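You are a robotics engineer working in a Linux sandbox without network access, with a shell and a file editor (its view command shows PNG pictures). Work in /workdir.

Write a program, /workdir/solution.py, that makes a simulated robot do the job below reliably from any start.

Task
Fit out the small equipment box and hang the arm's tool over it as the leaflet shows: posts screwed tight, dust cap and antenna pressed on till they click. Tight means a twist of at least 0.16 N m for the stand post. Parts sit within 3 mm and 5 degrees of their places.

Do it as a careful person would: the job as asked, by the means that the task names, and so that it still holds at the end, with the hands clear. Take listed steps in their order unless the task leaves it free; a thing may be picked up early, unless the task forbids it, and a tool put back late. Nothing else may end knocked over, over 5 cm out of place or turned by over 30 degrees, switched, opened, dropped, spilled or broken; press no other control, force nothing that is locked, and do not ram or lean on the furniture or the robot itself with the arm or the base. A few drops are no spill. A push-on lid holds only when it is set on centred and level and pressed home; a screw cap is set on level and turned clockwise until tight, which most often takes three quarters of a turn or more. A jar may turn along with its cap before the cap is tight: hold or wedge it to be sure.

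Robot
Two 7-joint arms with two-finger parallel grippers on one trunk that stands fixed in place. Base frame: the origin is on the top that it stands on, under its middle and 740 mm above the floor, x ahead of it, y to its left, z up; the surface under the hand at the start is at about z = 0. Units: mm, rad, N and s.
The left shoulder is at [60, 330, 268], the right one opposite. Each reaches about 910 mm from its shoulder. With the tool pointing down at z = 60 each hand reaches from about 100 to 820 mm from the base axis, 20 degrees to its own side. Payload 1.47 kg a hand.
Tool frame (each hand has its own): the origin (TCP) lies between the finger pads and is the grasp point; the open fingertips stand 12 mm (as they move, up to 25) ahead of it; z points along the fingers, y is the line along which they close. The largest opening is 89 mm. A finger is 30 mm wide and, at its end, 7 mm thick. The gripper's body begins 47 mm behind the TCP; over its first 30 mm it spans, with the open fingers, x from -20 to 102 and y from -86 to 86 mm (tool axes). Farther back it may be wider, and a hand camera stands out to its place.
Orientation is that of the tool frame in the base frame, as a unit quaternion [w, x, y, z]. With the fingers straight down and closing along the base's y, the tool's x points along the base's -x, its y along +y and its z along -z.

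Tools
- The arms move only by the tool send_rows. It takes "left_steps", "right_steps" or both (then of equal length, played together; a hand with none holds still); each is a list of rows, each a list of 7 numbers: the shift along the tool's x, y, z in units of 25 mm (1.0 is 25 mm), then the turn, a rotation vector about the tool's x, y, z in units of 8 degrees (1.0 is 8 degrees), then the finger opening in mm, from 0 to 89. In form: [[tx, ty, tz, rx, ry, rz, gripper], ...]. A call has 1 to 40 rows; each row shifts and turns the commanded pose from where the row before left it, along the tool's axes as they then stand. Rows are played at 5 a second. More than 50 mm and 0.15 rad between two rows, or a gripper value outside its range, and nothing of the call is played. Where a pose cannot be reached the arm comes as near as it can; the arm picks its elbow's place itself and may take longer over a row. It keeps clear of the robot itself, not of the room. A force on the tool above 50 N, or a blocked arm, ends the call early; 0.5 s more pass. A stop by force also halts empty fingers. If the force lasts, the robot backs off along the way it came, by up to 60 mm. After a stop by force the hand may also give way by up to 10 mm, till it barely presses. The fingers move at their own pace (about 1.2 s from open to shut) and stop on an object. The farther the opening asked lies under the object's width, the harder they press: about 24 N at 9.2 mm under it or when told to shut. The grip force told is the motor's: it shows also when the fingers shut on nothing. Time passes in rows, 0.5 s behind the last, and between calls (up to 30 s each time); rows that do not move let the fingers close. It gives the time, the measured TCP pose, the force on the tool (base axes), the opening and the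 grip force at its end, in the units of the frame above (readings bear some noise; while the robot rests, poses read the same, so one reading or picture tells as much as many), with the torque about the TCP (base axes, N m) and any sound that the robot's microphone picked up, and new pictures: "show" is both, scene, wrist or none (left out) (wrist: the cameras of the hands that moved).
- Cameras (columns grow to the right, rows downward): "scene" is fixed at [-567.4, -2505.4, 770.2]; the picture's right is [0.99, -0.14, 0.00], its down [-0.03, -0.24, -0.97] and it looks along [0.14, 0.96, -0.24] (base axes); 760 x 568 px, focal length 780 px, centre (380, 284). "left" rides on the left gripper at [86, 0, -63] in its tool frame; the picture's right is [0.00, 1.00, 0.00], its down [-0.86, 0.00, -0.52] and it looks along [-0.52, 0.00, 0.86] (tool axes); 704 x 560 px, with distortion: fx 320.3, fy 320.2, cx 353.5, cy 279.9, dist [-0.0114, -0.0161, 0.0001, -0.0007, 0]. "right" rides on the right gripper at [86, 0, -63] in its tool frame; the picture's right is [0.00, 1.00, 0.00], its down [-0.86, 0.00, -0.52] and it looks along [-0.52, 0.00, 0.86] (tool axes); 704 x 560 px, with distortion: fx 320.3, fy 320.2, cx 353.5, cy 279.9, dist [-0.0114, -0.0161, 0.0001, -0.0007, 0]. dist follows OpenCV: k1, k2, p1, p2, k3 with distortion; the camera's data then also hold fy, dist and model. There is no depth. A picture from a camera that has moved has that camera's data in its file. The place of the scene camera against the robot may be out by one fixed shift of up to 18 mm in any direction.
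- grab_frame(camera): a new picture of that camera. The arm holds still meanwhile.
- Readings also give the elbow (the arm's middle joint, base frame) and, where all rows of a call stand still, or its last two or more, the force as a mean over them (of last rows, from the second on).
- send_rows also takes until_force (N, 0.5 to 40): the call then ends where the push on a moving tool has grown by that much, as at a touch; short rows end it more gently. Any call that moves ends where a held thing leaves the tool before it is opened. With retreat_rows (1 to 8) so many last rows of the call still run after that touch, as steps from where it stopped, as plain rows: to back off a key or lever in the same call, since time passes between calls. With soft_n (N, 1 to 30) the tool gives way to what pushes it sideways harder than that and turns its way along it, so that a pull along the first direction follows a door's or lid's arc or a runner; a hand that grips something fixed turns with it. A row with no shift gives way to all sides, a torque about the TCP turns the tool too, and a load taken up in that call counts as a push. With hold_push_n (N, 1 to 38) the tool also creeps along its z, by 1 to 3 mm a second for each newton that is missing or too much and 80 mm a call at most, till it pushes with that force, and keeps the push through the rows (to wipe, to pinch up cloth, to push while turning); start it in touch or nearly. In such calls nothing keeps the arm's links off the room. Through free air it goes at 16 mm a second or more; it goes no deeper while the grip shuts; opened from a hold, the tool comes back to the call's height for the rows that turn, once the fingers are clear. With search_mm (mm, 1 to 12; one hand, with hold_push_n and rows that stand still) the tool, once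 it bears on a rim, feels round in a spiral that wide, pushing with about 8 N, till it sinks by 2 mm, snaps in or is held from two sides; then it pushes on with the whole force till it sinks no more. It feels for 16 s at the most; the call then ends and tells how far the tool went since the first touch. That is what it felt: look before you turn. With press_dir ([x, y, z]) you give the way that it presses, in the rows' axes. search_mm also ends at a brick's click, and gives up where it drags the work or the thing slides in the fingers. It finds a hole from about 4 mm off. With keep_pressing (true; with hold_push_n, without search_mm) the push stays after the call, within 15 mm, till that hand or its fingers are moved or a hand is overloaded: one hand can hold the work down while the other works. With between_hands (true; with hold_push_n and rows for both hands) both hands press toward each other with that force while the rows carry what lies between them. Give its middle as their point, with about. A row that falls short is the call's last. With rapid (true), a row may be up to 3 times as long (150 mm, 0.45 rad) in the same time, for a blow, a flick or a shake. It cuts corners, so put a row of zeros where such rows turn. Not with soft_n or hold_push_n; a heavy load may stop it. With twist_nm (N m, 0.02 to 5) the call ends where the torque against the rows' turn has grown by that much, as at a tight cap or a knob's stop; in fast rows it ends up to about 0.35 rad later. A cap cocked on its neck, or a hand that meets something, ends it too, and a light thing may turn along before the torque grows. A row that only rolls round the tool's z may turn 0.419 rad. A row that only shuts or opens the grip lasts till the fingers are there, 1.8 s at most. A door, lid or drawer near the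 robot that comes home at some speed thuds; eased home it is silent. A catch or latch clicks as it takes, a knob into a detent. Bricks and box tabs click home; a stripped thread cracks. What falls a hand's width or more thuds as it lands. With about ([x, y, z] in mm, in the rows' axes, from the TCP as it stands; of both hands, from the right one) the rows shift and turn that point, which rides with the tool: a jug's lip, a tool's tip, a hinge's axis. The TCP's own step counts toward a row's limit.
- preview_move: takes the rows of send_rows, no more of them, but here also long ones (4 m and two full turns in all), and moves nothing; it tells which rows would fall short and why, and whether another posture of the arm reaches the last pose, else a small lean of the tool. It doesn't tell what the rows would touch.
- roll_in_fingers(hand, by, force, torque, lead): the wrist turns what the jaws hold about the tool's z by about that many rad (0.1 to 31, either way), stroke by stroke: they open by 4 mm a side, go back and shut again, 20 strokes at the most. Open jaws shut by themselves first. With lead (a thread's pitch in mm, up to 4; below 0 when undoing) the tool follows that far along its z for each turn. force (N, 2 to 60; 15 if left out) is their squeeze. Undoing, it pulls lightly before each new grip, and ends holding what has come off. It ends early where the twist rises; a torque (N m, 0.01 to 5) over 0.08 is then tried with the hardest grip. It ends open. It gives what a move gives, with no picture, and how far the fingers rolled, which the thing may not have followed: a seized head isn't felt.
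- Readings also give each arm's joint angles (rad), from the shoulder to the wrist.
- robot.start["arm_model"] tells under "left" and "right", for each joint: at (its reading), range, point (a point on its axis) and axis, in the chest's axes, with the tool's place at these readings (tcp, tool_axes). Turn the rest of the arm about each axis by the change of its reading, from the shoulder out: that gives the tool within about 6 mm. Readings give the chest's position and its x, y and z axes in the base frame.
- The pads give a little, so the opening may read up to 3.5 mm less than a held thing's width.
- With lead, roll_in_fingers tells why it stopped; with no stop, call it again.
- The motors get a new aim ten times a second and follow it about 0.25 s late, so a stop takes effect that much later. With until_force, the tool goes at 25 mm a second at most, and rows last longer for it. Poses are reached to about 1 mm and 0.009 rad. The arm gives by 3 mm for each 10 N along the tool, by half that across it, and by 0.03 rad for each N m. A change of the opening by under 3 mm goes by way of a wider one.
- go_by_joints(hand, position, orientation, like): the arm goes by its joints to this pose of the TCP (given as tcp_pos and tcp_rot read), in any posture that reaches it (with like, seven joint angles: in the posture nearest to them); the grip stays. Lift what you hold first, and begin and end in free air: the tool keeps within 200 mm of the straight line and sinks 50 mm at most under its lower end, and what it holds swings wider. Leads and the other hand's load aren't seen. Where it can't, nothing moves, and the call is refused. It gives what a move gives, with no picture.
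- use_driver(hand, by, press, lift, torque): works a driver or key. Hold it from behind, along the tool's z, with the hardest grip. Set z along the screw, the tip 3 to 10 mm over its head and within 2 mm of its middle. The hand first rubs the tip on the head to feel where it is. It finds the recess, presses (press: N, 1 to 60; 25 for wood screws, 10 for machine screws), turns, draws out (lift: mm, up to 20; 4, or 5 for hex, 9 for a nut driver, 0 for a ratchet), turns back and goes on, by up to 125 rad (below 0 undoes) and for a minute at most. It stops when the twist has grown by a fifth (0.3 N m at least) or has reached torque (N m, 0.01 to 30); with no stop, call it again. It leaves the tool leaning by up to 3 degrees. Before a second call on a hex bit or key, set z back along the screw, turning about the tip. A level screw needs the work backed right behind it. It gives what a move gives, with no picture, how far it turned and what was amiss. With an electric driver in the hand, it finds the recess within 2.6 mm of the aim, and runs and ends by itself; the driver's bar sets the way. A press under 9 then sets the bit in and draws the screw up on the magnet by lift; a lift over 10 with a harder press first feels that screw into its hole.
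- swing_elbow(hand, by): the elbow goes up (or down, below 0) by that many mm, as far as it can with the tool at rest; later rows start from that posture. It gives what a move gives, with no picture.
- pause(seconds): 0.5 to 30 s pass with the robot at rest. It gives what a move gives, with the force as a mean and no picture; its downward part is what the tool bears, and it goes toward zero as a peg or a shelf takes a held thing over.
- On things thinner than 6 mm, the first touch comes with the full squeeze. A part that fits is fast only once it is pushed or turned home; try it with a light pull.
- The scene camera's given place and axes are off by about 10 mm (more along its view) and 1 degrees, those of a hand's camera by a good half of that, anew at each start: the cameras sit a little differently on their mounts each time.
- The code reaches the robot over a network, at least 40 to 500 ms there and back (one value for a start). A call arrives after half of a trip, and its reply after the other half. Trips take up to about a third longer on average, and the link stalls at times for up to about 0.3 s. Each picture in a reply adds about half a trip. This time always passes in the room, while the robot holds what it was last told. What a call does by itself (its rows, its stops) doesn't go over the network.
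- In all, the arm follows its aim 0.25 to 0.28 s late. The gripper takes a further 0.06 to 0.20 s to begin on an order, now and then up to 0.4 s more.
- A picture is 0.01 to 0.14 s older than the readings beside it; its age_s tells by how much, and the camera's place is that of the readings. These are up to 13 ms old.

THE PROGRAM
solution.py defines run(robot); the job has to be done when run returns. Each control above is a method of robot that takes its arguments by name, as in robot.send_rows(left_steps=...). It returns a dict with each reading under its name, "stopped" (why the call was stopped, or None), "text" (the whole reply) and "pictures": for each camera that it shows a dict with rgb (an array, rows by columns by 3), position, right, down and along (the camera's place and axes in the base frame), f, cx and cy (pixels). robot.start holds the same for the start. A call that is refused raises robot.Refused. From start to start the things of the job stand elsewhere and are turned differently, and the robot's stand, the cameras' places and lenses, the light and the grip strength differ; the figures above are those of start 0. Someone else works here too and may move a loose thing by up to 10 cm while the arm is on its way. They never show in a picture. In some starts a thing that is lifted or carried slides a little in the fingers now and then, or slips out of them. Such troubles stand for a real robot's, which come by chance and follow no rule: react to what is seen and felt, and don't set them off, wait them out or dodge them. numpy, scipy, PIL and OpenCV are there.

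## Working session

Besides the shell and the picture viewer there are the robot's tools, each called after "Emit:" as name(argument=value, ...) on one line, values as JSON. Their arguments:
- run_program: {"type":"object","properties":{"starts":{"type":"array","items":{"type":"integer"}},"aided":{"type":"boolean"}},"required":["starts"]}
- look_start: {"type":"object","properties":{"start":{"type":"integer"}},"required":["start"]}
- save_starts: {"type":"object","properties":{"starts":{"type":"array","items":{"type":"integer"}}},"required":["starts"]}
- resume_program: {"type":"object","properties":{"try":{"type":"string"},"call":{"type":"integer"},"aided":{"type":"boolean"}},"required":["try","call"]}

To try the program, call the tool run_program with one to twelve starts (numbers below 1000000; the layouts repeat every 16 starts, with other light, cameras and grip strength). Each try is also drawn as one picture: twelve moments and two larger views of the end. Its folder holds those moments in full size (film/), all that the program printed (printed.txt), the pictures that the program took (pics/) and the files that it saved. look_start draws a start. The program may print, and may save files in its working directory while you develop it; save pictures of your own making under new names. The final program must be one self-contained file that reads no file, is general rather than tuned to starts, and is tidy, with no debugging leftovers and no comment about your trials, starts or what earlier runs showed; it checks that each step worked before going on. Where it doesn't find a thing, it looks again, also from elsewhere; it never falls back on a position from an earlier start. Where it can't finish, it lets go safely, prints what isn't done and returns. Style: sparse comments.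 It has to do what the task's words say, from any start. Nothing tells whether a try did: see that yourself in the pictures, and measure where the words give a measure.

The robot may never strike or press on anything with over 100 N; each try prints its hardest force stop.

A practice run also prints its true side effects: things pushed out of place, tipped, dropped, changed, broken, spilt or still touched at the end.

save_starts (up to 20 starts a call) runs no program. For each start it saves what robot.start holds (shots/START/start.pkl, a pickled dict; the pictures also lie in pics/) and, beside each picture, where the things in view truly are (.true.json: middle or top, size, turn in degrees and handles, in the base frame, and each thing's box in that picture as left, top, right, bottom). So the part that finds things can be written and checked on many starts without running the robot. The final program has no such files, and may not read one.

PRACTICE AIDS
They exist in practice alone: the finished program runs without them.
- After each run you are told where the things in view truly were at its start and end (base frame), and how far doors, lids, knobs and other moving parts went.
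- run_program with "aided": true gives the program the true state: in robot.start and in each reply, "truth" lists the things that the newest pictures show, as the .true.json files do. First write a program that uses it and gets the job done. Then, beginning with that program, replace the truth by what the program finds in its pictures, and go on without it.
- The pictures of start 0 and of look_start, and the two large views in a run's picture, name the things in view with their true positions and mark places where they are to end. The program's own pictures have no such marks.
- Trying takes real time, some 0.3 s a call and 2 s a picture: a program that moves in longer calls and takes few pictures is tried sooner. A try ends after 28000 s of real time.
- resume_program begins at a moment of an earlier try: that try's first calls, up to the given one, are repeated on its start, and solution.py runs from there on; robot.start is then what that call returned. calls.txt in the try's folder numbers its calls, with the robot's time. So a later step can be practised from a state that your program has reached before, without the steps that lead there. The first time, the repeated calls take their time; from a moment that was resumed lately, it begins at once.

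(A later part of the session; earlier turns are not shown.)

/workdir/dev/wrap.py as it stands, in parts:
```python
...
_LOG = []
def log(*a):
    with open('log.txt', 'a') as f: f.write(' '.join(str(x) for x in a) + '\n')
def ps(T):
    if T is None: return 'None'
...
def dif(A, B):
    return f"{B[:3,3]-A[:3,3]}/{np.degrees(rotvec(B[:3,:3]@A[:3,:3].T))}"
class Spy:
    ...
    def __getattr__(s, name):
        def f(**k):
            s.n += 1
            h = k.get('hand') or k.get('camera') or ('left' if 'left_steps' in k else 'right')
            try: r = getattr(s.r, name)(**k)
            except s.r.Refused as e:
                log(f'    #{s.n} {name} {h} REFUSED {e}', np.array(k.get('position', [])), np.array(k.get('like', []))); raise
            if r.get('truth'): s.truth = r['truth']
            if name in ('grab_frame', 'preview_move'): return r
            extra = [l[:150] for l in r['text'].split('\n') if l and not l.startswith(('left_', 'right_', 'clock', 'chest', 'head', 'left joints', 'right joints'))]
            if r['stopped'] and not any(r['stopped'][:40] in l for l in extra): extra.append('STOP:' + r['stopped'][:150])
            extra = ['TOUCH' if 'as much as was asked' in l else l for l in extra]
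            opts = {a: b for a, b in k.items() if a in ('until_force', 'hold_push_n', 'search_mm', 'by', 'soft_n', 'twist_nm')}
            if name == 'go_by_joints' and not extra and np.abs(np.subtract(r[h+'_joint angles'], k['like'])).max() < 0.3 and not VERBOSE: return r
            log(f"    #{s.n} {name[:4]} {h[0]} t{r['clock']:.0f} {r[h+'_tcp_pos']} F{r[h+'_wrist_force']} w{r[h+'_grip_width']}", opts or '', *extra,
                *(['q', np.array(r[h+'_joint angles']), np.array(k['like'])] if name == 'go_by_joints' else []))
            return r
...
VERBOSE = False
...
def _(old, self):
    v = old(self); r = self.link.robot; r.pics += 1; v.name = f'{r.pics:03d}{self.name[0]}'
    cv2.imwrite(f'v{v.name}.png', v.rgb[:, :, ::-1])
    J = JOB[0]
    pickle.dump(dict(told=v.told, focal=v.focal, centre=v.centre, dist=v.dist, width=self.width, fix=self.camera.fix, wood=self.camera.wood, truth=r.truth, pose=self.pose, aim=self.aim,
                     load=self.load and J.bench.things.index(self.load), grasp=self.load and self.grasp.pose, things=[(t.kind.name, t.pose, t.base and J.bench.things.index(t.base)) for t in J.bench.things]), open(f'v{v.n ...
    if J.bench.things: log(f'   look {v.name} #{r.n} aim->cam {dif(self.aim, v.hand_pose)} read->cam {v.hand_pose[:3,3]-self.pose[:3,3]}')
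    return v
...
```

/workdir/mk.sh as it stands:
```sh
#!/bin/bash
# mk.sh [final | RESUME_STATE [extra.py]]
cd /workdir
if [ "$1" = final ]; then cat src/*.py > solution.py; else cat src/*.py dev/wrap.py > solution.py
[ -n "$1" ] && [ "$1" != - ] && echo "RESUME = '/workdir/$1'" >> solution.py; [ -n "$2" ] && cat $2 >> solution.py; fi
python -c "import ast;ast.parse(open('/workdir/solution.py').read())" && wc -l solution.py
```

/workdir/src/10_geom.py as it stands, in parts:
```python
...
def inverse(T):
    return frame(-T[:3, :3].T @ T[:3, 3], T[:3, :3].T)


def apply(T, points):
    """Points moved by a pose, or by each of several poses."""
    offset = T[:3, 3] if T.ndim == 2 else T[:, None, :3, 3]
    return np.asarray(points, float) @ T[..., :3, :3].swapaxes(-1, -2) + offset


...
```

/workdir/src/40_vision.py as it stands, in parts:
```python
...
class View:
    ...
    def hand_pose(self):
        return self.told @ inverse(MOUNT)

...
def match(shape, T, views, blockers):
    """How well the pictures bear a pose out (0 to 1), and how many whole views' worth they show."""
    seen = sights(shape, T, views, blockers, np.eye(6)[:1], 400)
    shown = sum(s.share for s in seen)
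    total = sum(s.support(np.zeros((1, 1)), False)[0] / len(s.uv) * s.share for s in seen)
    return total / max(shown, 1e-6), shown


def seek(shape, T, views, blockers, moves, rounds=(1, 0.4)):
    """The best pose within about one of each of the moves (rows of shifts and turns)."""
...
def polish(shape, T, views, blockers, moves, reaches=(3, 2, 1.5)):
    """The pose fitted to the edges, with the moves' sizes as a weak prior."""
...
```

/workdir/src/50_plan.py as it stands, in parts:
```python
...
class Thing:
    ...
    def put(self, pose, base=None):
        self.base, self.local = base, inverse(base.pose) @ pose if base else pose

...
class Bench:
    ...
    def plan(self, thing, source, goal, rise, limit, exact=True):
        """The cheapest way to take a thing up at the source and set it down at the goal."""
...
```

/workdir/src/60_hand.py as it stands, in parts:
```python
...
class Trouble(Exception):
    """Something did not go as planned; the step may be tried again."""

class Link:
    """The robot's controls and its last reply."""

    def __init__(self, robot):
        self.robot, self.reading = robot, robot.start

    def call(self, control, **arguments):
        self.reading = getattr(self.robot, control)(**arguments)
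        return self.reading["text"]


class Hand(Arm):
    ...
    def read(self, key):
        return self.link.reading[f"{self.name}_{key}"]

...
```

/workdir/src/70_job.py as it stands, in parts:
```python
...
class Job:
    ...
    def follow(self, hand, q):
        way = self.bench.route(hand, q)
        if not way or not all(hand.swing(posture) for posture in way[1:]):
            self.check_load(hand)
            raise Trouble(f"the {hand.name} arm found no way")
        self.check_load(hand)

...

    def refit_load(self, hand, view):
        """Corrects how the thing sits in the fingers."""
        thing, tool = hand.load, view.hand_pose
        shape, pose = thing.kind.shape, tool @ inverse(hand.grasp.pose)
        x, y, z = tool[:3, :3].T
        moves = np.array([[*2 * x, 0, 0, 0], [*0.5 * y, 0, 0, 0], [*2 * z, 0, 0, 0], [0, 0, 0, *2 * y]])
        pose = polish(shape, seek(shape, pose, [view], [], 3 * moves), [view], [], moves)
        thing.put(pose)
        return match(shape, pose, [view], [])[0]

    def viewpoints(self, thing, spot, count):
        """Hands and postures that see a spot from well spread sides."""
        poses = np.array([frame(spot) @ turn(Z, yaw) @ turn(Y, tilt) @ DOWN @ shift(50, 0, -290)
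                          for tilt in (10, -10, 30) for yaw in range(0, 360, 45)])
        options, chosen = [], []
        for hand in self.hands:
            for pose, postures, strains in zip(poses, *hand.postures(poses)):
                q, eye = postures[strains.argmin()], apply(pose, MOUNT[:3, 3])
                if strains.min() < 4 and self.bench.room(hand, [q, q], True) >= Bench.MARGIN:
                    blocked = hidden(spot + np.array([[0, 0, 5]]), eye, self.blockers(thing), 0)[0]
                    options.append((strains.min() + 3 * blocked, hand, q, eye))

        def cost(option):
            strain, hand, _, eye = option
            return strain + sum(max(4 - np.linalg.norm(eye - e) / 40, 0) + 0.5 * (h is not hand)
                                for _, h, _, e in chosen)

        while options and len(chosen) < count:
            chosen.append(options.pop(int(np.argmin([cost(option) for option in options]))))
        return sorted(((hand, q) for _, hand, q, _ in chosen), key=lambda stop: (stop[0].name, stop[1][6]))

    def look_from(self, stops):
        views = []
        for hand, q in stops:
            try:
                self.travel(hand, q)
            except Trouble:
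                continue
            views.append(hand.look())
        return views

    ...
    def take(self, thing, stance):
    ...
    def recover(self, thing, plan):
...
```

View /workdir/pics/m.png

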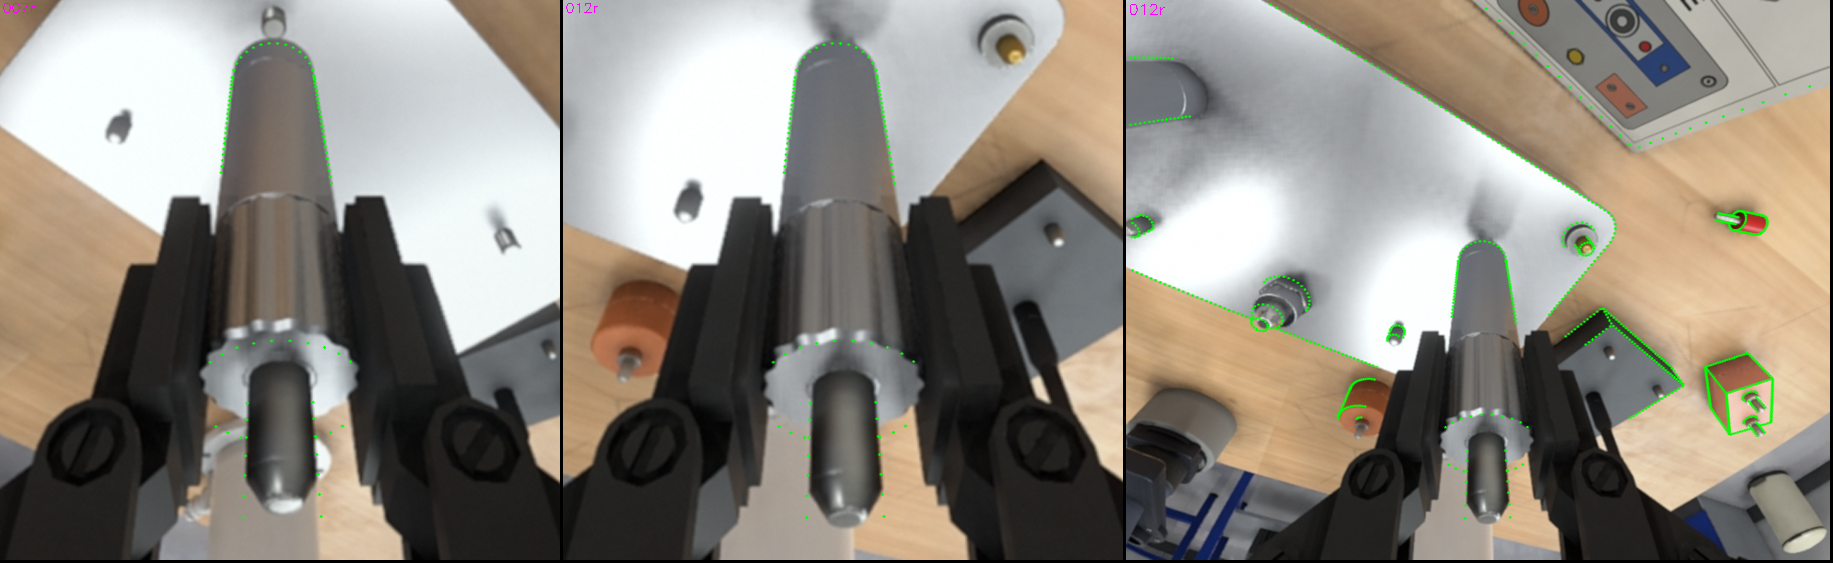

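```bash
cd /workdir && python - <<'E'
s=open('src/70_job.py').read()
a=s.index("    def refit_load"); b=s.index("    def viewpoints")
s=s[:a]+'''    def refit_load(self, hand, view):
        """Corrects how the thing sits in the fingers: it may have slid down, and swung about the pads."""
        thing, tool, grasp = hand.load, view.hand_pose, hand.grasp
        shape, pose = thing.kind.shape, tool @ inverse(grasp.pose)
        across, arm = tool[:3, 1], apply(pose, shape.middle) - apply(tool, (0, 0, 12))
        swing = np.r_[np.cross(across, arm) * math.radians(1), across]
        moves = np.array([[*2 * Z, 0, 0, 0], [*0.3 * across, 0, 0, 0], 2 * swing])
        fits = [polish(shape, seek(shape, pose, [view], [], 4 * m), [view], [], m) for m in (moves[:2], moves)]
        slid, swung = (match(shape, fit, [view], [])[0] for fit in fits)
        pose = fits[int(swung > slid + 0.08)]
        thing.put(pose)
        return max(slid, swung)

'''+s[b:]
s=s.replace('''            except Trouble:
                self.recover(thing, plan)
''','''            except Blocked:
                stance = plan.leave if plan.take.hand.load else plan.take
                stance.hand.failed.append(stance.pose)
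                if stance.hand.load:
                    self.recover(thing, plan)
            except Trouble:
                self.recover(thing, plan)
''').replace('''raise Trouble(f"the {hand.name} arm found no way")''','''raise Blocked(f"the {hand.name} arm found no way")''')
open('src/70_job.py','w').write(s)
s=open('src/60_hand.py').read()
s=s.replace('''class Link:''','''class Blocked(Trouble):
    """An arm could not get where it was sent."""


class Link:''')
open('src/60_hand.py','w').write(s)
s=open('dev/wrap.py').read()
s=s.replace("log(f'   look {v.name} #{r.n} aim->cam {dif(self.aim, v.hand_pose)} read->cam {v.hand_pose[:3,3]-self.pose[:3,3]}')","log(f'   look {v.name} #{r.n} {v.hand_pose[:3,3]-self.aim[:3,3]}', end=' ')")
s=s.replace("def log(*a):\n    with open('log.txt', 'a') as f: f.write(' '.join(str(x) for x in a) + '\\n')","def log(*a, end='\\n'):\n    with open('log.txt', 'a') as f: f.write(' '.join(str(x) for x in a) + end)")
s=s.replace("""            log(f"    #{s.n} {name[:4]}""","""            if name == 'send_rows' and not extra and not opts and not VERBOSE and k[h+'_steps'][-1][-1] > 0: return r
            log(f"    #{s.n} {name[:4]}""")
open('dev/wrap.py','w').write(s)
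E
grep -n "" runs/013_start1/calls.txt | sed -n '1,2p;92,97p'; ./mk.sh runs/013_start1/state2.pk
```

```text
1:1 1.3 s send_rows
2:2 2.5 s send_rows
92:92 275.1 s roll_in_fingers
93:93 276.9 s send_rows
94:94 277.0 s grab_frame
95:95 279.5 s send_rows
96:96 285.1 s go_by_joints
97:97 288.4 s go_by_joints
1506 solution.py
```

```bash
cd /workdir && ls && wc -l src/* dev/* && cat mk.sh lg.sh && cat src/10_geom.py src/20_models.py
```

```text
dev
lg.sh
mk.sh
pics
runs
shots
solution.py
src
start0
   202 src/10_geom.py
    67 src/20_models.py
   119 src/30_robot.py
   256 src/40_vision.py
   106 src/45_find.py
   255 src/50_plan.py
   123 src/60_hand.py
   273 src/70_job.py
    55 dev/ba0.py
    53 dev/base0.py
    65 dev/base1.py
    44 dev/dims.py
    22 dev/exp.py
    39 dev/kin0.py
    23 dev/lay.py
    49 dev/meas.py
    16 dev/mont.py
    56 dev/off.py
     4 dev/svy.py
    19 dev/tfind.py
    17 dev/tpins.py
    33 dev/tplan.py
   104 dev/wrap.py
    25 dev/x1.py
  2025 total
#!/bin/bash
# mk.sh [final | RESUME_STATE [extra.py]]
cd /workdir
if [ "$1" = final ]; then cat src/*.py > solution.py; else cat src/*.py dev/wrap.py > solution.py
[ -n "$1" ] && [ "$1" != - ] && echo "RESUME = '/workdir/$1'" >> solution.py; [ -n "$2" ] && cat $2 >> solution.py; fi
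python -c "import ast;ast.parse(open('/workdir/solution.py').read())" && wc -l solution.py
#!/bin/bash
f=$(ls -d /workdir/runs/$1*/log.txt); for g in $f; do echo "== $g"; grep -v '^  File\|^    [a-z_~]\|^ *[~^]*$\|^Traceback' $g | cut -c1-${2:-260}; done
"""Fits out the equipment box and hangs the gripper tool over it. Units: mm, N, degrees."""
import itertools
import math
from collections import namedtuple
from functools import cached_property, lru_cache

import cv2
import numpy as np
from scipy.optimize import least_squares
from scipy.spatial.transform import Rotation

HANDS = ("left", "right")
X, Y, Z = np.eye(3)


# ---------------------------------------------------------------- frames

def frame(position=(0, 0, 0), rotation=None):
    T = np.eye(4)
    T[:3, 3] = position
    if rotation is not None:
        T[:3, :3] = rotation
    return T


def shift(x=0.0, y=0.0, z=0.0):
    return frame((x, y, z))


def turn(axis, degrees):
    return frame(rotation=Rotation.from_rotvec(np.multiply(axis, math.radians(degrees))).as_matrix())


def inverse(T):
    return frame(-T[:3, :3].T @ T[:3, 3], T[:3, :3].T)


def apply(T, points):
    """Points moved by a pose, or by each of several poses."""
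    offset = T[:3, 3] if T.ndim == 2 else T[:, None, :3, 3]
    return np.asarray(points, float) @ T[..., :3, :3].swapaxes(-1, -2) + offset


def unit(v):
    return v / np.maximum(np.linalg.norm(v, axis=-1, keepdims=True), 1e-9)


def rotvec(R):
    return Rotation.from_matrix(R).as_rotvec()


def heading(v):
    return math.degrees(math.atan2(v[1], v[0]))


def lean(T):
    return math.degrees(math.acos(np.clip(T[2, 2], -1, 1)))


def gap(A, B):
    """Distance and angle between two poses."""
    return (float(np.linalg.norm(A[:3, 3] - B[:3, 3])),
            math.degrees(np.linalg.norm(rotvec(A[:3, :3].T @ B[:3, :3]))))


def nudged(T, twist, pivot):
    """T shifted by twist[:3] and turned by twist[3:] (degrees) about a point."""
    R = Rotation.from_rotvec(np.radians(twist[3:])).as_matrix()
    return frame(pivot + twist[:3] + R @ (T[:3, 3] - pivot), R @ T[:3, :3])


# ---------------------------------------------------------------- shapes

def block(hx, hy, z0, z1, x=0.0, y=0.0, r=0.0, edges="tbs"):
    """An upright prism; edges names what a camera can trust of it: top rim, bottom rim, sides."""
    return (x, y, z0, z1, hx, hy, r), edges


def rod(r, z0, z1, x=0.0, y=0.0, edges="tbs"):
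    return block(r, r, z0, z1, x, y, r, edges)


def ring(r, z, x=0.0, y=0.0):
    return rod(r, z, z, x, y, "t")


def outline(row, step):
    """Points and tangents round a prism's cross-section."""
    x, y, _, _, hx, hy, r = row
    points, tangents = [], []
    for k, (sx, sy) in enumerate(((1, 1), (-1, 1), (-1, -1), (1, -1))):
        corner = np.array([x + sx * (hx - r), y + sy * (hy - r)])
        n = max(4, round(r * 1.57 / step)) if r else 0
        for a in (k + (np.arange(n) + 0.5) / max(n, 1)) * math.pi / 2:
            points.append(corner + r * np.array([math.cos(a), math.sin(a)]))
            tangents.append([-math.sin(a), math.cos(a)])
        out = np.array([-math.sin(k * math.pi / 2), math.cos(k * math.pi / 2)])
        along = np.array([-out[1], out[0]])
        length = 2 * ((hy if k % 2 else hx) - r)
        n = round(length / step)
        for s in (np.arange(n) + 0.5) / max(n, 1) * length:
            points.append(corner + r * out + s * along)
            tangents.append(along)
    return np.array(points), np.array(tangents)


class Shape:
    """A union of upright prisms, used both to match pictures and to keep clear of things."""

    def __init__(self, *solids, step=2.5):
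        self.solids, self.step = solids, step
        rows = np.array([row for row, _ in solids], float)
        self.rows = rows[rows[:, 3] > rows[:, 2]]
        x, y, z0, z1, hx, hy, _ = self.rows.T
        low = np.array([(x - hx).min(), (y - hy).min(), z0.min()])
        high = np.array([(x + hx).max(), (y + hy).max(), z1.max()])
        self.middle, self.half = (low + high) / 2, (high - low) / 2
        self.radius = np.linalg.norm(self.half)
        points, tangents = [np.zeros((0, 3))], [np.zeros((0, 3))]
        for row, edges in solids:
            for z in [z for z, key in ((row[2], "b"), (row[3], "t")) if key in edges]:
                p, t = outline(row, step)
                points.append(np.c_[p, np.full(len(p), z)])
                tangents.append(np.c_[t, np.zeros(len(t))])
        self.rim, self.rim_tangents = np.vstack(points), np.vstack(tangents)

    def skin(self, step):
        """Points spread over the prisms' faces."""
        points = []
        for x, y, z0, z1, hx, hy, r in self.rows:
            half = np.array([hx, hy, (z1 - z0) / 2])
            axes = [np.linspace(-1, 1, 1 + math.ceil(2 * h / step)) for h in half]
            grid = np.stack(np.meshgrid(*axes), -1).reshape(-1, 3)
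            p = grid[np.abs(grid).max(1) == 1] * half
            core = np.clip(p[:, :2], r - half[:2], half[:2] - r)
            out = p[:, :2] - core
            p[:, :2] = core + unit(out) * np.minimum(r, np.linalg.norm(out, axis=1, keepdims=True))
            points.append(p + (x, y, (z0 + z1) / 2))
        return np.vstack(points)

    def distance(self, points):
        x, y, z0, z1, hx, hy, r = self.rows.T
        dx = np.abs(points[..., 0, None] - x) - hx + r
        dy = np.abs(points[..., 1, None] - y) - hy + r
        side = np.hypot(np.maximum(dx, 0), np.maximum(dy, 0)) + np.minimum(np.maximum(dx, dy), 0) - r
        dz = np.abs(points[..., 2, None] - (z0 + z1) / 2) - (z1 - z0) / 2
        outside = np.hypot(np.maximum(side, 0), np.maximum(dz, 0))
        return (outside + np.minimum(np.maximum(side, dz), 0)).min(-1)

    def hides(self, points, eye, grow):
        """Which points the shape, grown by so much, hides from the eye."""
        ray = eye - points
        ray = np.where(np.abs(ray) < 1e-6, 1e-6, ray)
        hidden = np.zeros(len(points), bool)
        for x, y, z0, z1, hx, hy, r in self.rows:
            o = points - (x, y, (z0 + z1) / 2)
            trim = 0 if r == hx else 0.3 * r
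            half = np.maximum(np.array([hx - trim, hy - trim, (z1 - z0) / 2]) + grow, 0)
            a, b = (-half - o) / ray, (half - o) / ray
            enter, leave = np.minimum(a, b).max(1), np.maximum(a, b).min(1)
            if r == hx:
                aa = (ray[:, :2] ** 2).sum(1)
                mid = -(o[:, :2] * ray[:, :2]).sum(1) / aa
                span = mid ** 2 - ((o[:, :2] ** 2).sum(1) - (r + grow) ** 2) / aa
                span = np.where(span > 0, np.sqrt(np.abs(span)), -1)
                enter, leave = np.maximum(enter, mid - span), np.minimum(leave, mid + span)
            hidden |= np.maximum(enter, 0) < np.minimum(leave, 1)
        return hidden

    def edges(self, eye):
        """Edge points seen from the eye, with their tangents."""
        points, tangents = [self.rim], [self.rim_tangents]
        for (x, y, z0, z1, hx, hy, r), edges in self.solids:
            if "s" not in edges:
                continue
            n = max(1, round((z1 - z0) / self.step))
            zs = z0 + (np.arange(n) + 0.5) / n * (z1 - z0)
            for sx, sy in itertools.product((1, -1), repeat=2):
                corner = np.array([x + sx * (hx - r), y + sy * (hy - r)])
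                to_eye = eye[:2] - corner
                spread = math.acos(min(1.0, r / max(np.linalg.norm(to_eye), 1e-6)))
                angles = math.atan2(to_eye[1], to_eye[0]) + np.array([spread, -spread] if r else [0])
                for out in np.c_[np.cos(angles), np.sin(angles)]:
                    if not r or (spread and out[0] * sx >= 0 and out[1] * sy >= 0):
                        points.append(np.c_[np.tile(corner + r * out, (n, 1)), zs])
                        tangents.append(np.tile(Z, (n, 1)))
        points, tangents = np.vstack(points), np.vstack(tangents)
        seen = ~self.hides(points, eye, -0.25)
        return points[seen], tangents[seen]


def clearance(points, solids, most):
    """Each point's distance from the nearest of the placed shapes, up to most."""
    flat = points.reshape(-1, 3)
    room, low, high = np.full(len(flat), float(most)), flat.min(0), flat.max(0)
    for shape, T in solids:
        middle = apply(T, shape.middle)
        if np.linalg.norm(middle - np.clip(middle, low, high)) < shape.radius + most:
            local = apply(inverse(T), flat)
            near = (np.abs(local - shape.middle) < shape.half + most).all(1)
            room[near] = np.minimum(room[near], shape.distance(local[near]))
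    return room.reshape(points.shape[:-1])


# ---------------------------------------------------------------- the things

LID = 70.0
POST_STUDS = ((-85, 36), (85, 36))
NEST_STUDS = ((-98, -50), (66, -50), (110, -50))
CONNECTOR, JACK = (-10, -60), (132.5, 70)
PEGS = ((-40, 50), (40, 50), (0, 0))

BOX = Shape(block(151, 91, 0, LID, r=15, edges="t"),
            *(rod(5, LID, 82.5, *p) for p in POST_STUDS),
            *(rod(5, LID, 80, *p) for p in NEST_STUDS),
            rod(15.5, LID, 76, *CONNECTOR, edges="b"), rod(9, 76, 92, *CONNECTOR, edges="t"),
            rod(4.7, 92, 100, *CONNECTOR, edges="t"),
            rod(9.6, LID, 74, *JACK, edges="b"), rod(4, 74, 86, *JACK, edges="ts"), step=3)
PEG_BLOCK = Shape(block(60, 70, 0, 26), ring(4, 26, -30, -50), ring(4, 26, 30, -50),
                  *(rod(4, 26, 37, *p, edges="") for p in PEGS), step=4)
CRADLE = Shape(block(64, 40, 0, 6, edges="t"),
               *(block(4.5, 28, 6, 104, x, edges="ts") for x in (-35.5, 35.5)), step=5)
LEAFLET = Shape(block(210, 1, 0, 304, y=1), block(207, 70, 3, 130, y=72, edges=""), step=10)
POST = Shape(rod(13, 0, 69, edges="bs"), rod(13.3, 69, 105, edges="ts"), rod(5, 105, 123, edges="s"))
ROUND_NEST = Shape(rod(25, 0, 35), rod(7, 35, 38, edges="b"), rod(4, 38, 54, edges="s"))
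OBLONG_NEST = Shape(block(38.3, 22.3, 0, 36),
                    *(rod(7, 36, 39, x, edges="b") for x in (-22, 22)),
                    *(rod(4, 39, 54, x, edges="s") for x in (-22, 22)))
ANTENNA = Shape(rod(7.7, 0, 38, edges="bs"), rod(5, 38, 70, edges="s"), rod(4.1, 70, 101, edges="ts"))
CAP = Shape(rod(12.4, 0, 20), step=2)
BRIDGE = Shape(*(block(37, 28, 0, 12, x, edges="") for x in (-66, 66)),
               *(block(32, 4.5, 0, 12, y=y, edges="") for y in (-23.5, 23.5)),
               block(103, 28, 0, 0, edges="t"), block(103, 28, 12, 12, edges="t"), block(29, 19, 12, 12, edges="t"),
               *(ring(5.7, 12, x) for x in (-85, 85)), *(ring(4, 12, x) for x in (-45, 45)), step=3)
TOOL = Shape(block(20, 8, 0, 46, edges=""), block(24, 16.8, 46, 60, edges=""),
             block(27.7, 16.8, 60, 94.4, edges="s"),
             block(56, 22, 94.4, 101.7), rod(21.6, 101.7, 130, edges="ts"),
             ring(15.6, 130), ring(7.1, 130), *(ring(3.4, 101.7, x) for x in (-45, 45)))
PIN = Shape(rod(7.8, 0, 19.7), rod(2.8, -19, 0, edges="s"), rod(2, -21, -19, edges=""), step=1.5)

UNSEEN, WOOD, LIGHT, GREY, DARK, RED, ORANGE, SALMON, YELLOW, BLUE = range(10)


def lying(height, tilt=90, axis=X):
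    return shift(z=height) @ turn(axis, tilt)


class Kind:
    """A sort of thing. It looks the same every so many degrees (0: round); rests are its stable poses."""

    def __init__(self, name, shape, paints, symmetry, rests=(np.eye(4),)):
        self.name, self.shape, self.paints, self.symmetry, self.rests = name, shape, paints, symmetry, rests
        self.lays = rests[:1]


METAL = (LIGHT, GREY, DARK)
KINDS = {kind.name: kind for kind in (
    Kind("box", BOX, METAL, 360),
    Kind("leaflet", LEAFLET, (LIGHT, GREY), 360, (turn(X, -29),)),
    Kind("peg block", PEG_BLOCK, (GREY, DARK), 360),
    Kind("cradle", CRADLE, (YELLOW,), 180),
    Kind("bridge", BRIDGE, (BLUE,), 180),
    Kind("tool", TOOL, METAL, 180, (np.eye(4), lying(13, 66, Y), lying(14, 85))),
    Kind("round nest", ROUND_NEST, (ORANGE,), 0),
    Kind("oblong nest", OBLONG_NEST, (SALMON,), 180),
    Kind("cap", CAP, (YELLOW,), 0),
    Kind("pin", PIN, (RED,), 0, (lying(8),)),
    Kind("post", POST, (LIGHT, GREY), 0, (shift(z=26),)),
    Kind("antenna", ANTENNA, (DARK,), 0, (shift(z=26),)))}
```

```bash
cd /workdir && cat src/30_robot.py src/40_vision.py
```

```text
# ---------------------------------------------------------------- the robot's build

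DOWN = turn(Y, 180)
MOUNT = frame((86.15, 0.1, -63.65), turn(Y, -31.16)[:3, :3] @ turn(Z, 90)[:3, :3])
CAMERA_BODY = Shape(block(20, 22, -100, -52, x=92), block(32, 14, -150, -85, x=62))
POLE = [(Shape(rod(48, 0, 75), block(82, 27, 60, 92, x=-10)), np.eye(4)),
        (Shape(rod(20, 0, 900)), shift(z=90) @ turn(Y, -16))]


def fingertip(opening):
    """How far the fingertips stand ahead of the TCP; they swing on 55 mm links."""
    return math.sqrt(55 ** 2 - (opening / 2 - 9) ** 2) - 30


@lru_cache(None)
def gripper(opening):
    tip, inner = fingertip(opening), opening / 2
    solids = [block(25, 52, -80, -47, x=5, r=12), block(38, 52, -150, -80, r=25)]
    for half, y0, y1, z0, z1 in ((15, inner, inner + 7, tip - 10, tip),
                                 (15, inner, inner + 13, tip - 42, tip - 10),
                                 (15, inner + 2, inner + 25, tip - 55, tip - 38),
                                 (13, 20, max(52, inner + 40), -95, tip - 52)):
        solids += [block(half, (y1 - y0) / 2, z0, z1, y=side * (y0 + y1) / 2) for side in (1, -1)]
    return Shape(*solids)


@lru_cache(None)
def hand_skin(opening, step):
    """Points on a hand: this far apart at the fingers, wider on its body."""
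    shape = gripper(opening)
    fingers, body = shape.skin(step), shape.skin(2.5 * step)
    return np.vstack([fingers[fingers[:, 2] > -20], body[body[:, 2] <= -20], CAMERA_BODY.skin(2.5 * step)])


class Arm:
    """One arm's joints, worked on many postures at once."""

    GIRTHS = np.array([52] * 5 + [52] * 2 + [46] * 5 + [44] * 4)
    UPPER = 5
    # third, fifth and sixth joint of the postures from which a pose is sought
    SEEDS = np.array([(0, 0, 1.4), (0, 1.6, 1.4), (0, -1.6, 1.4), (0, 0, -0.8),
                      (0.6, -0.6, 1.4), (-0.6, 0.6, 1.4), (0.3, 2.7, -1.2), (-0.3, -2.7, -1.2)])

    def __init__(self, start, name):
        model = start["arm_model"][name]
        chest = frame(start["chest position"], np.transpose(start["chest axes"]))
        self.name, self.at = name, np.array(model["at"])
        self.low, self.high = np.transpose(model["range"])
        self.points, self.axes = apply(chest, model["point"]), unit(model["axis"] @ chest[:3, :3].T)
        self.tcp = chest @ frame(model["tcp"], np.transpose(model["tool_axes"]))
        self.foot = Shape(rod(63, 0, 12), rod(48, 0, 300)), shift(*self.points[0, :2])

    def forward(self, q):
        """The TCP's poses, and each joint's point and axis."""
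        turns = Rotation.from_rotvec(((q - self.at)[..., None] * self.axes).reshape(-1, 3))
        turns = turns.as_matrix().reshape(-1, 7, 3, 3)
        moved, points, axes = np.tile(np.eye(4), (len(q), 1, 1)), [], []
        for i in range(7):
            points.append(moved[:, :3, :3] @ self.points[i] + moved[:, :3, 3])
            axes.append(moved[:, :3, :3] @ self.axes[i])
            moved[:, :3, :3] = moved[:, :3, :3] @ turns[:, i]
            moved[:, :3, 3] = points[i] - moved[:, :3, :3] @ self.points[i]
        return moved @ self.tcp, np.stack(points, 1), np.stack(axes, 1)

    def solve(self, targets, q):
        """Postures near q that reach the targets with the third joint held, and their strain."""
        q = np.array(np.broadcast_to(q, (len(targets), 7)), float)
        for _ in range(25):
            poses, points, axes = self.forward(q)
            twist = targets[:, :3, :3] @ poses[:, :3, :3].swapaxes(1, 2)
            sine = (twist - twist.swapaxes(1, 2))[:, (2, 0, 1), (1, 2, 0)] / 2
            angle = np.arctan2(np.linalg.norm(sine, axis=1), (np.trace(twist, axis1=1, axis2=2) - 1) / 2)
            error = np.c_[(targets[:, :3, 3] - poses[:, :3, 3]) / 300, unit(sine) * angle[:, None]]
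            if np.abs(error).max() < 1e-4:
                break
            slopes = np.concatenate([np.cross(axes, poses[:, None, :3, 3] - points) / 300, axes], 2)
            slopes[:, 2] = 0
            step = slopes @ np.linalg.solve(slopes.swapaxes(1, 2) @ slopes + 1e-3 * np.eye(6), error[..., None])
            q += step[..., 0] / np.maximum(1, np.abs(step).max(1) / 0.5)
        q[:, ::2] = (q[:, ::2] + math.pi) % (2 * math.pi) - math.pi
        slack = np.minimum(q - self.low, self.high - q)
        strain = (0.3 * np.abs(q[:, 4]) + 0.1 * np.abs(q[:, 6]) + np.abs(q[:, 2]) + (q[:, 3] - 2.1) ** 2
                  + 5 * np.maximum(0.5 - slack, 0).sum(1) + 5 * np.maximum(0.4 - np.abs(q[:, 5]), 0)
                  + 1.5 * (q[:, 5] < 0))
        reached = (np.abs(error).max(1) < 2e-3) & (slack.min(1) > 0.1) & (q[:, 3] > 0.6)
        return q, np.where(reached, strain, np.inf)

    def postures(self, targets):
        """Several postures for each target, with their strain."""
        targets = np.repeat(targets, len(self.SEEDS), 0)
        wrist = targets[:, :3, 3] - 247 * targets[:, :3, 2] - self.points[0]
        q = np.tile([0, 0.2, 0, 2, 0, 0, 0], (len(targets), 1))
        q[:, [2, 4, 5]] = np.resize(self.SEEDS, (len(q), 3))
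        q[:, 0] = np.arctan2(wrist[:, 1], wrist[:, 0]) * self.axes[0, 2] - q[:, 2]
        poses, _, axes = self.forward(q)
        x, wanted = poses[:, :3, 0], targets[:, :3, 0]
        q[:, 6] = np.arctan2((np.cross(x, wanted) * axes[:, 6]).sum(1), (x * wanted).sum(1))
        q, strain = self.solve(targets, q)
        return q.reshape(-1, len(self.SEEDS), 7), strain.reshape(-1, len(self.SEEDS))

    def balls(self, q):
        """Middles of the balls that make up the links, from the shoulder out."""
        _, points, axes = self.forward(q)
        shoulder, top, elbow, wrist, flange = (points[:, i] for i in (1, 2, 3, 4, 6))
        crook = wrist - axes[:, 4] * ((wrist - elbow) * axes[:, 4]).sum(1, keepdims=True)
        knuckle = flange - axes[:, 6] * ((flange - wrist) * axes[:, 6]).sum(1, keepdims=True)
        return np.stack([*(shoulder + s * axes[:, 1] for s in (-50, 50)),
                         *(shoulder + s * (top - shoulder) for s in (0.3, 0.55, 0.8)),
                         *(elbow + s * axes[:, 3] for s in (-40, 40)),
                         *(crook + s * (wrist - crook) for s in (0.1, 0.28, 0.46, 0.64, 0.82)),
                         *(wrist + s * axes[:, 5] for s in (-35, 35)), knuckle, (knuckle + flange) / 2], 1)

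    def body(self, q, opening):
        """The arm and its hand as placed shapes."""
        balls, pose = self.balls(q[None])[0], self.forward(q[None])[0][0]
        links = Shape(*(rod(r, z - 0.8 * r, z + 0.8 * r, x, y, "") for (x, y, z), r in zip(balls, self.GIRTHS)))
        return [self.foot, (links, np.eye(4)), (gripper(opening), pose), (CAMERA_BODY, pose)]


# ---------------------------------------------------------------- pictures

def sample(image, uv):
    """The image at these points, given in rows."""
    return cv2.remap(image, uv.astype(np.float32), None, cv2.INTER_LINEAR)


class Camera:
    """A hand's camera: how its place differs from the one told, and how the table looks to it."""

    def __init__(self):
        self.fix, self.wood = np.eye(4), np.zeros(3, np.float32)


class View:
    """A picture, with the robot's own parts that stood in its way."""

    def __init__(self, picture, camera, robot_parts):
        self.camera, self.robot_parts = camera, robot_parts
        axes = np.column_stack([picture[k] for k in ("right", "down", "along")])
        self.told = frame(picture["position"], Rotation.from_matrix(axes).as_matrix())
        self.focal = np.array([picture["f"], picture.get("fy", picture["f"])])
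        self.centre = np.array([picture["cx"], picture["cy"]]) - 0.5
        self.dist = np.array(picture.get("dist", np.zeros(5)), float)
        self.rgb = np.ascontiguousarray(picture["rgb"], np.uint8)
        self.size = np.array(self.rgb.shape[1::-1])

    @property
    def pose(self):
        return self.told @ self.camera.fix

    @property
    def hand_pose(self):
        return self.told @ inverse(MOUNT)

    @property
    def eye(self):
        return self.pose[:3, 3]

    def project(self, points):
        """Pixels of base-frame points, and which of them are in the picture."""
        pose = self.pose
        c = (points - pose[:3, 3]) @ pose[:3, :3]
        depth = np.maximum(c[..., 2], 1e-3)
        x, y = c[..., 0] / depth, c[..., 1] / depth
        r = np.minimum(x * x + y * y, 3.0)
        k1, k2, p1, p2, k3 = self.dist
        scale = 1 + r * (k1 + r * (k2 + r * k3))
        uv = np.stack([x * scale + 2 * p1 * x * y + p2 * (r + 2 * x * x),
                       y * scale + 2 * p2 * x * y + p1 * (r + 2 * y * y)], -1) * self.focal + self.centre
        return uv, (r < 3) & (depth > 20) & (uv > 3).all(-1) & (uv < self.size - 4).all(-1)

    def rays(self, uv):
        """Unit rays through pixels, in the camera's own axes."""
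        flat = cv2.undistortPoints(((uv - self.centre) / self.focal)[:, None], np.eye(3), self.dist)
        return unit(np.c_[flat[:, 0], np.ones(len(uv))])

    @cached_property
    def lab(self):
        lab = cv2.cvtColor(self.rgb.astype(np.float32) / 255, cv2.COLOR_RGB2LAB)
        return cv2.GaussianBlur(lab * np.float32([2.55, 2.5, 2.5]), (0, 0), 0.7)

    @cached_property
    def grain(self):
        """Edge direction as a doubled angle, scaled from 0 (no edge) to 1; sharp and blurred."""
        gx, gy = (cv2.Sobel(self.lab, -1, i, 1 - i, scale=1 / 8) for i in (1, 0))
        doubled = np.dstack([(gx * gx - gy * gy).sum(2), 2 * (gx * gy).sum(2)])
        strength = (gx * gx + gy * gy).sum(2)
        sharp = doubled / (strength + cv2.dilate(strength, np.ones((3, 3))) + 40)[..., None] * 2
        return sharp, cv2.GaussianBlur(sharp, (0, 0), 2)

    def tints(self):
        """Red and blue against green, and brightness, as logarithms."""
        r, g, b = np.log(cv2.GaussianBlur(self.rgb, (0, 0), 0.8).astype(np.float32) + 8).transpose(2, 0, 1)
        return np.dstack([r - g, b - g, g])

    @cached_property
    def paints(self):
        """Each pixel's paint; UNSEEN where the robot itself is in the way."""
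        red, blue, light = (self.tints() - self.camera.wood).transpose(2, 0, 1)
        paints = np.select(
            [red < -0.5, red > 0.5, (blue < -0.5) & (red < 0.2), (red > 0.08) & (red + blue > 0.21),
             red > 0.14, light < -1.05, light < -0.3, blue < 0.1],
            [BLUE, RED, YELLOW, SALMON, ORANGE, DARK, GREY, WOOD], LIGHT).astype(np.uint8)
        w, h = self.size // 8
        uv = np.stack(np.meshgrid(np.arange(w), np.arange(h)), -1).reshape(-1, 2) * 8 + 3.5
        own = hidden(apply(self.pose, self.rays(uv) * 250), self.eye, self.robot_parts, 3)
        own = cv2.resize(own.reshape(h, w).astype(np.uint8), paints.shape[::-1], interpolation=cv2.INTER_NEAREST)
        paints[own > 0] = UNSEEN
        return paints


def hidden(points, eye, blockers, grow):
    """Which points lie behind one of the placed shapes."""
    out = np.zeros(len(points), bool)
    if not len(points):
        return out
    rays = points - eye
    for shape, T in blockers:
        middle = apply(T, shape.middle) - eye
        along = np.clip(rays @ middle / (rays * rays).sum(1), 0, 1)
        near = np.linalg.norm(middle - rays * along[:, None], axis=1) < shape.radius + grow
        if near.any():
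            back = inverse(T)
            out[near] |= shape.hides(apply(back, points[near]), apply(back, eye), grow)
    return out


def balance(camera, views):
    """Learns the table's colour as this camera shows it."""
    table = np.mgrid[0:600:15, -500:500:15, 0:1].reshape(3, -1).T.astype(float)
    tints = []
    for view in views:
        uv, shown = view.project(table)
        tints.append(sample(view.tints(), uv[shown][None])[0])
    tints = np.vstack(tints)
    warmth = tints[:, 0] - tints[:, 1]
    camera.wood = np.median(tints[warmth > np.percentile(warmth, 80) - 0.15], 0)


def calibrate(views):
    """Finds how each camera really sits, from features that the pictures share."""
    cameras = list({id(v.camera): v.camera for v in views}.values())
    sift, matcher = cv2.SIFT_create(2500, contrastThreshold=0.008), cv2.BFMatcher()
    features = []
    for view in views:
        keys, notes = sift.detectAndCompute(cv2.cvtColor(view.rgb, cv2.COLOR_RGB2GRAY), None)
        rays = view.rays(np.array([k.pt for k in keys]) - 0.25)
        free = ~hidden(apply(view.told, rays * 300), view.eye, view.robot_parts, 14)
        notes = np.sqrt(notes / notes.sum(1, keepdims=True))
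        features.append((rays[free], notes[free]))
    pairs, rays = [], []
    for i, j in itertools.combinations(range(len(views)), 2):
        if np.linalg.norm(views[i].eye - views[j].eye) < 450:
            for best, second in matcher.knnMatch(features[i][1], features[j][1], k=2):
                if best.distance < 0.8 * second.distance:
                    pairs.append((i, j))
                    rays.append((features[i][0][best.queryIdx], features[j][0][best.trainIdx]))
    pairs, rays = np.array(pairs), np.array(rays)
    told = np.array([v.told for v in views])
    owner = [cameras.index(v.camera) for v in views]

    def fixes(x):
        return np.array([nudged(np.eye(4), twist, np.zeros(3)) for twist in x.reshape(-1, 6)])

    def meet(x, use):
        poses = (told @ fixes(x)[owner])[pairs[use]]
        a, b = np.einsum("nkij,nkj->kni", poses[..., :3, :3], rays[use])
        between, normal = poses[:, 1, :3, 3] - poses[:, 0, :3, 3], np.cross(a, b)
        sine = np.maximum(np.linalg.norm(normal, axis=1), 1e-6)
        s, t = ((np.cross(between, d) * normal).sum(1) / sine ** 2 for d in (b, a))
        pixel = np.hypot(s, t) / views[0].focal[0] + 1e-6
        height = (poses[:, 0, 2, 3] + a[:, 2] * s + poses[:, 1, 2, 3] + b[:, 2] * t) / 2
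        sane = (np.minimum(s, t) > 100) & (np.maximum(s, t) < 800) & (sine > 0.12)
        return (between * normal).sum(1) / sine / pixel, height * sine / pixel, sane

    def residuals(x, use, table):
        miss, height, _ = meet(x, use)
        return np.r_[miss, height[table[use]], x / np.tile([60, 60, 60, 6, 6, 6], len(cameras))]

    x = np.zeros(6 * len(cameras))
    for limit in (16, 6, 2.5, 1.2, 1.0):
        miss, height, sane = meet(x, slice(None))
        use, table = sane & (np.abs(miss) < limit), np.abs(height) < (limit if limit < 3 else 0)
        x = least_squares(residuals, x, args=(use, table), loss="cauchy", f_scale=limit / 4).x
    for camera, fix in zip(cameras, fixes(x)):
        camera.fix = fix


class Sight:
    """The edge points of a placed shape that one view shows, and how a small move shifts them."""

    def __init__(self, shape, T, view, blockers, moves, most):
        eye = view.eye
        points, tangents = shape.edges(apply(inverse(T), eye))
        points, tangents = apply(T, points), tangents @ T[:3, :3].T
        uv, shown = view.project(points)
        shown[shown] = ~(hidden(points[shown], eye, view.robot_parts, 2.5)
                         | hidden(points[shown], eye, blockers, 1.0))
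        keep = np.flatnonzero(shown)
        keep = keep[np.linspace(0, len(keep) - 1, min(most, len(keep))).astype(int)]
        self.view, self.share = view, shown.mean() if len(shown) else 0.0
        points, self.uv = points[keep], uv[keep]
        along = unit(view.project(points + 0.1 * tangents[keep])[0] - self.uv)
        self.normal = along[:, ::-1] * (1, -1)
        arms = points - apply(T, shape.middle)
        flow = moves[:, None, :3] + np.cross(np.radians(moves[:, None, 3:]), arms)
        self.flow = (view.project(points + 0.01 * flow)[0] - self.uv) / 0.01

    def support(self, steps, blurred):
        """Summed edge support after each of these steps along the moves."""
        nx, ny = self.normal.T
        grain = sample(self.view.grain[blurred], self.uv + np.tensordot(steps, self.flow, 1))
        return grain[..., 0] @ (nx * nx - ny * ny) + grain[..., 1] @ (2 * nx * ny)

    def offsets(self, reach):
        """For each point the distance to the likeliest edge across it, in pixels, and its weight."""
        s = np.arange(-reach - 0.5, reach + 0.6, 0.25)
        uv = (self.uv[:, None] + self.normal[:, None] * s[:, None]).astype(np.float32)
        profile = cv2.remap(self.view.lab, uv, None, cv2.INTER_CUBIC)
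        slope, s = np.linalg.norm(profile[:, 4:] - profile[:, :-4], axis=2), s[2:-2]
        before, here, after = slope[:, :-2], slope[:, 1:-1], slope[:, 2:]
        peaks = here * ((here >= before) & (here > after))
        i, j = np.arange(len(uv)), (peaks * np.exp(-(s[1:-1] / reach) ** 2)).argmax(1)
        bend = np.minimum(before - 2 * here + after, -1e-6)[i, j]
        offset = s[1:-1][j] + np.clip(0.125 * (before - after)[i, j] / bend, -0.25, 0.25)
        return offset, peaks[i, j] ** 2 / (peaks[i, j] ** 2 + 80)


def sights(shape, T, views, blockers, moves, most):
    found = (Sight(shape, T, view, blockers, moves, most) for view in views)
    return [s for s in found if len(s.uv) >= 6]


def match(shape, T, views, blockers):
    """How well the pictures bear a pose out (0 to 1), and how many whole views' worth they show."""
    seen = sights(shape, T, views, blockers, np.eye(6)[:1], 400)
    shown = sum(s.share for s in seen)
    total = sum(s.support(np.zeros((1, 1)), False)[0] / len(s.uv) * s.share for s in seen)
    return total / max(shown, 1e-6), shown


def seek(shape, T, views, blockers, moves, rounds=(1, 0.4)):
    """The best pose within about one of each of the moves (rows of shifts and turns)."""
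    random = np.random.default_rng(0)
    for scale in rounds:
        seen = sights(shape, T, views, blockers, moves, 90)
        if not seen:
            break
        best = np.zeros(len(moves))
        for spread, blurred in ((scale, True), (scale / 3, True), (scale / 6, False)):
            steps = best + spread * random.uniform(-1, 1, (50 * len(moves), len(moves)))
            steps[0] = best
            best = steps[sum(s.support(steps, blurred) * s.share / len(s.uv) for s in seen).argmax()]
        T = nudged(T, best @ moves, apply(T, shape.middle))
    return T


def polish(shape, T, views, blockers, moves, reaches=(3, 2, 1.5)):
    """The pose fitted to the edges, with the moves' sizes as a weak prior."""
    moved = np.zeros(len(moves))
    for reach in reaches:
        seen = sights(shape, T, views, blockers, moves, 400)
        if not seen:
            break
        slopes = np.vstack([(s.flow * s.normal).sum(2).T for s in seen])
        offset, trust = np.hstack([s.offsets(reach) for s in seen])
        step = np.zeros(len(moves))
        for width in np.geomspace(reach, reach / 4, 4):
            w = trust / (1 + ((offset - slopes @ step) / width) ** 2) ** 2 / 4
            step = np.linalg.solve(slopes.T @ (slopes * w[:, None]) + np.eye(len(moves)),
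                                   slopes.T @ (w * offset) - moved)
        T, moved = nudged(T, step @ moves, apply(T, shape.middle)), moved + step
    return T
```

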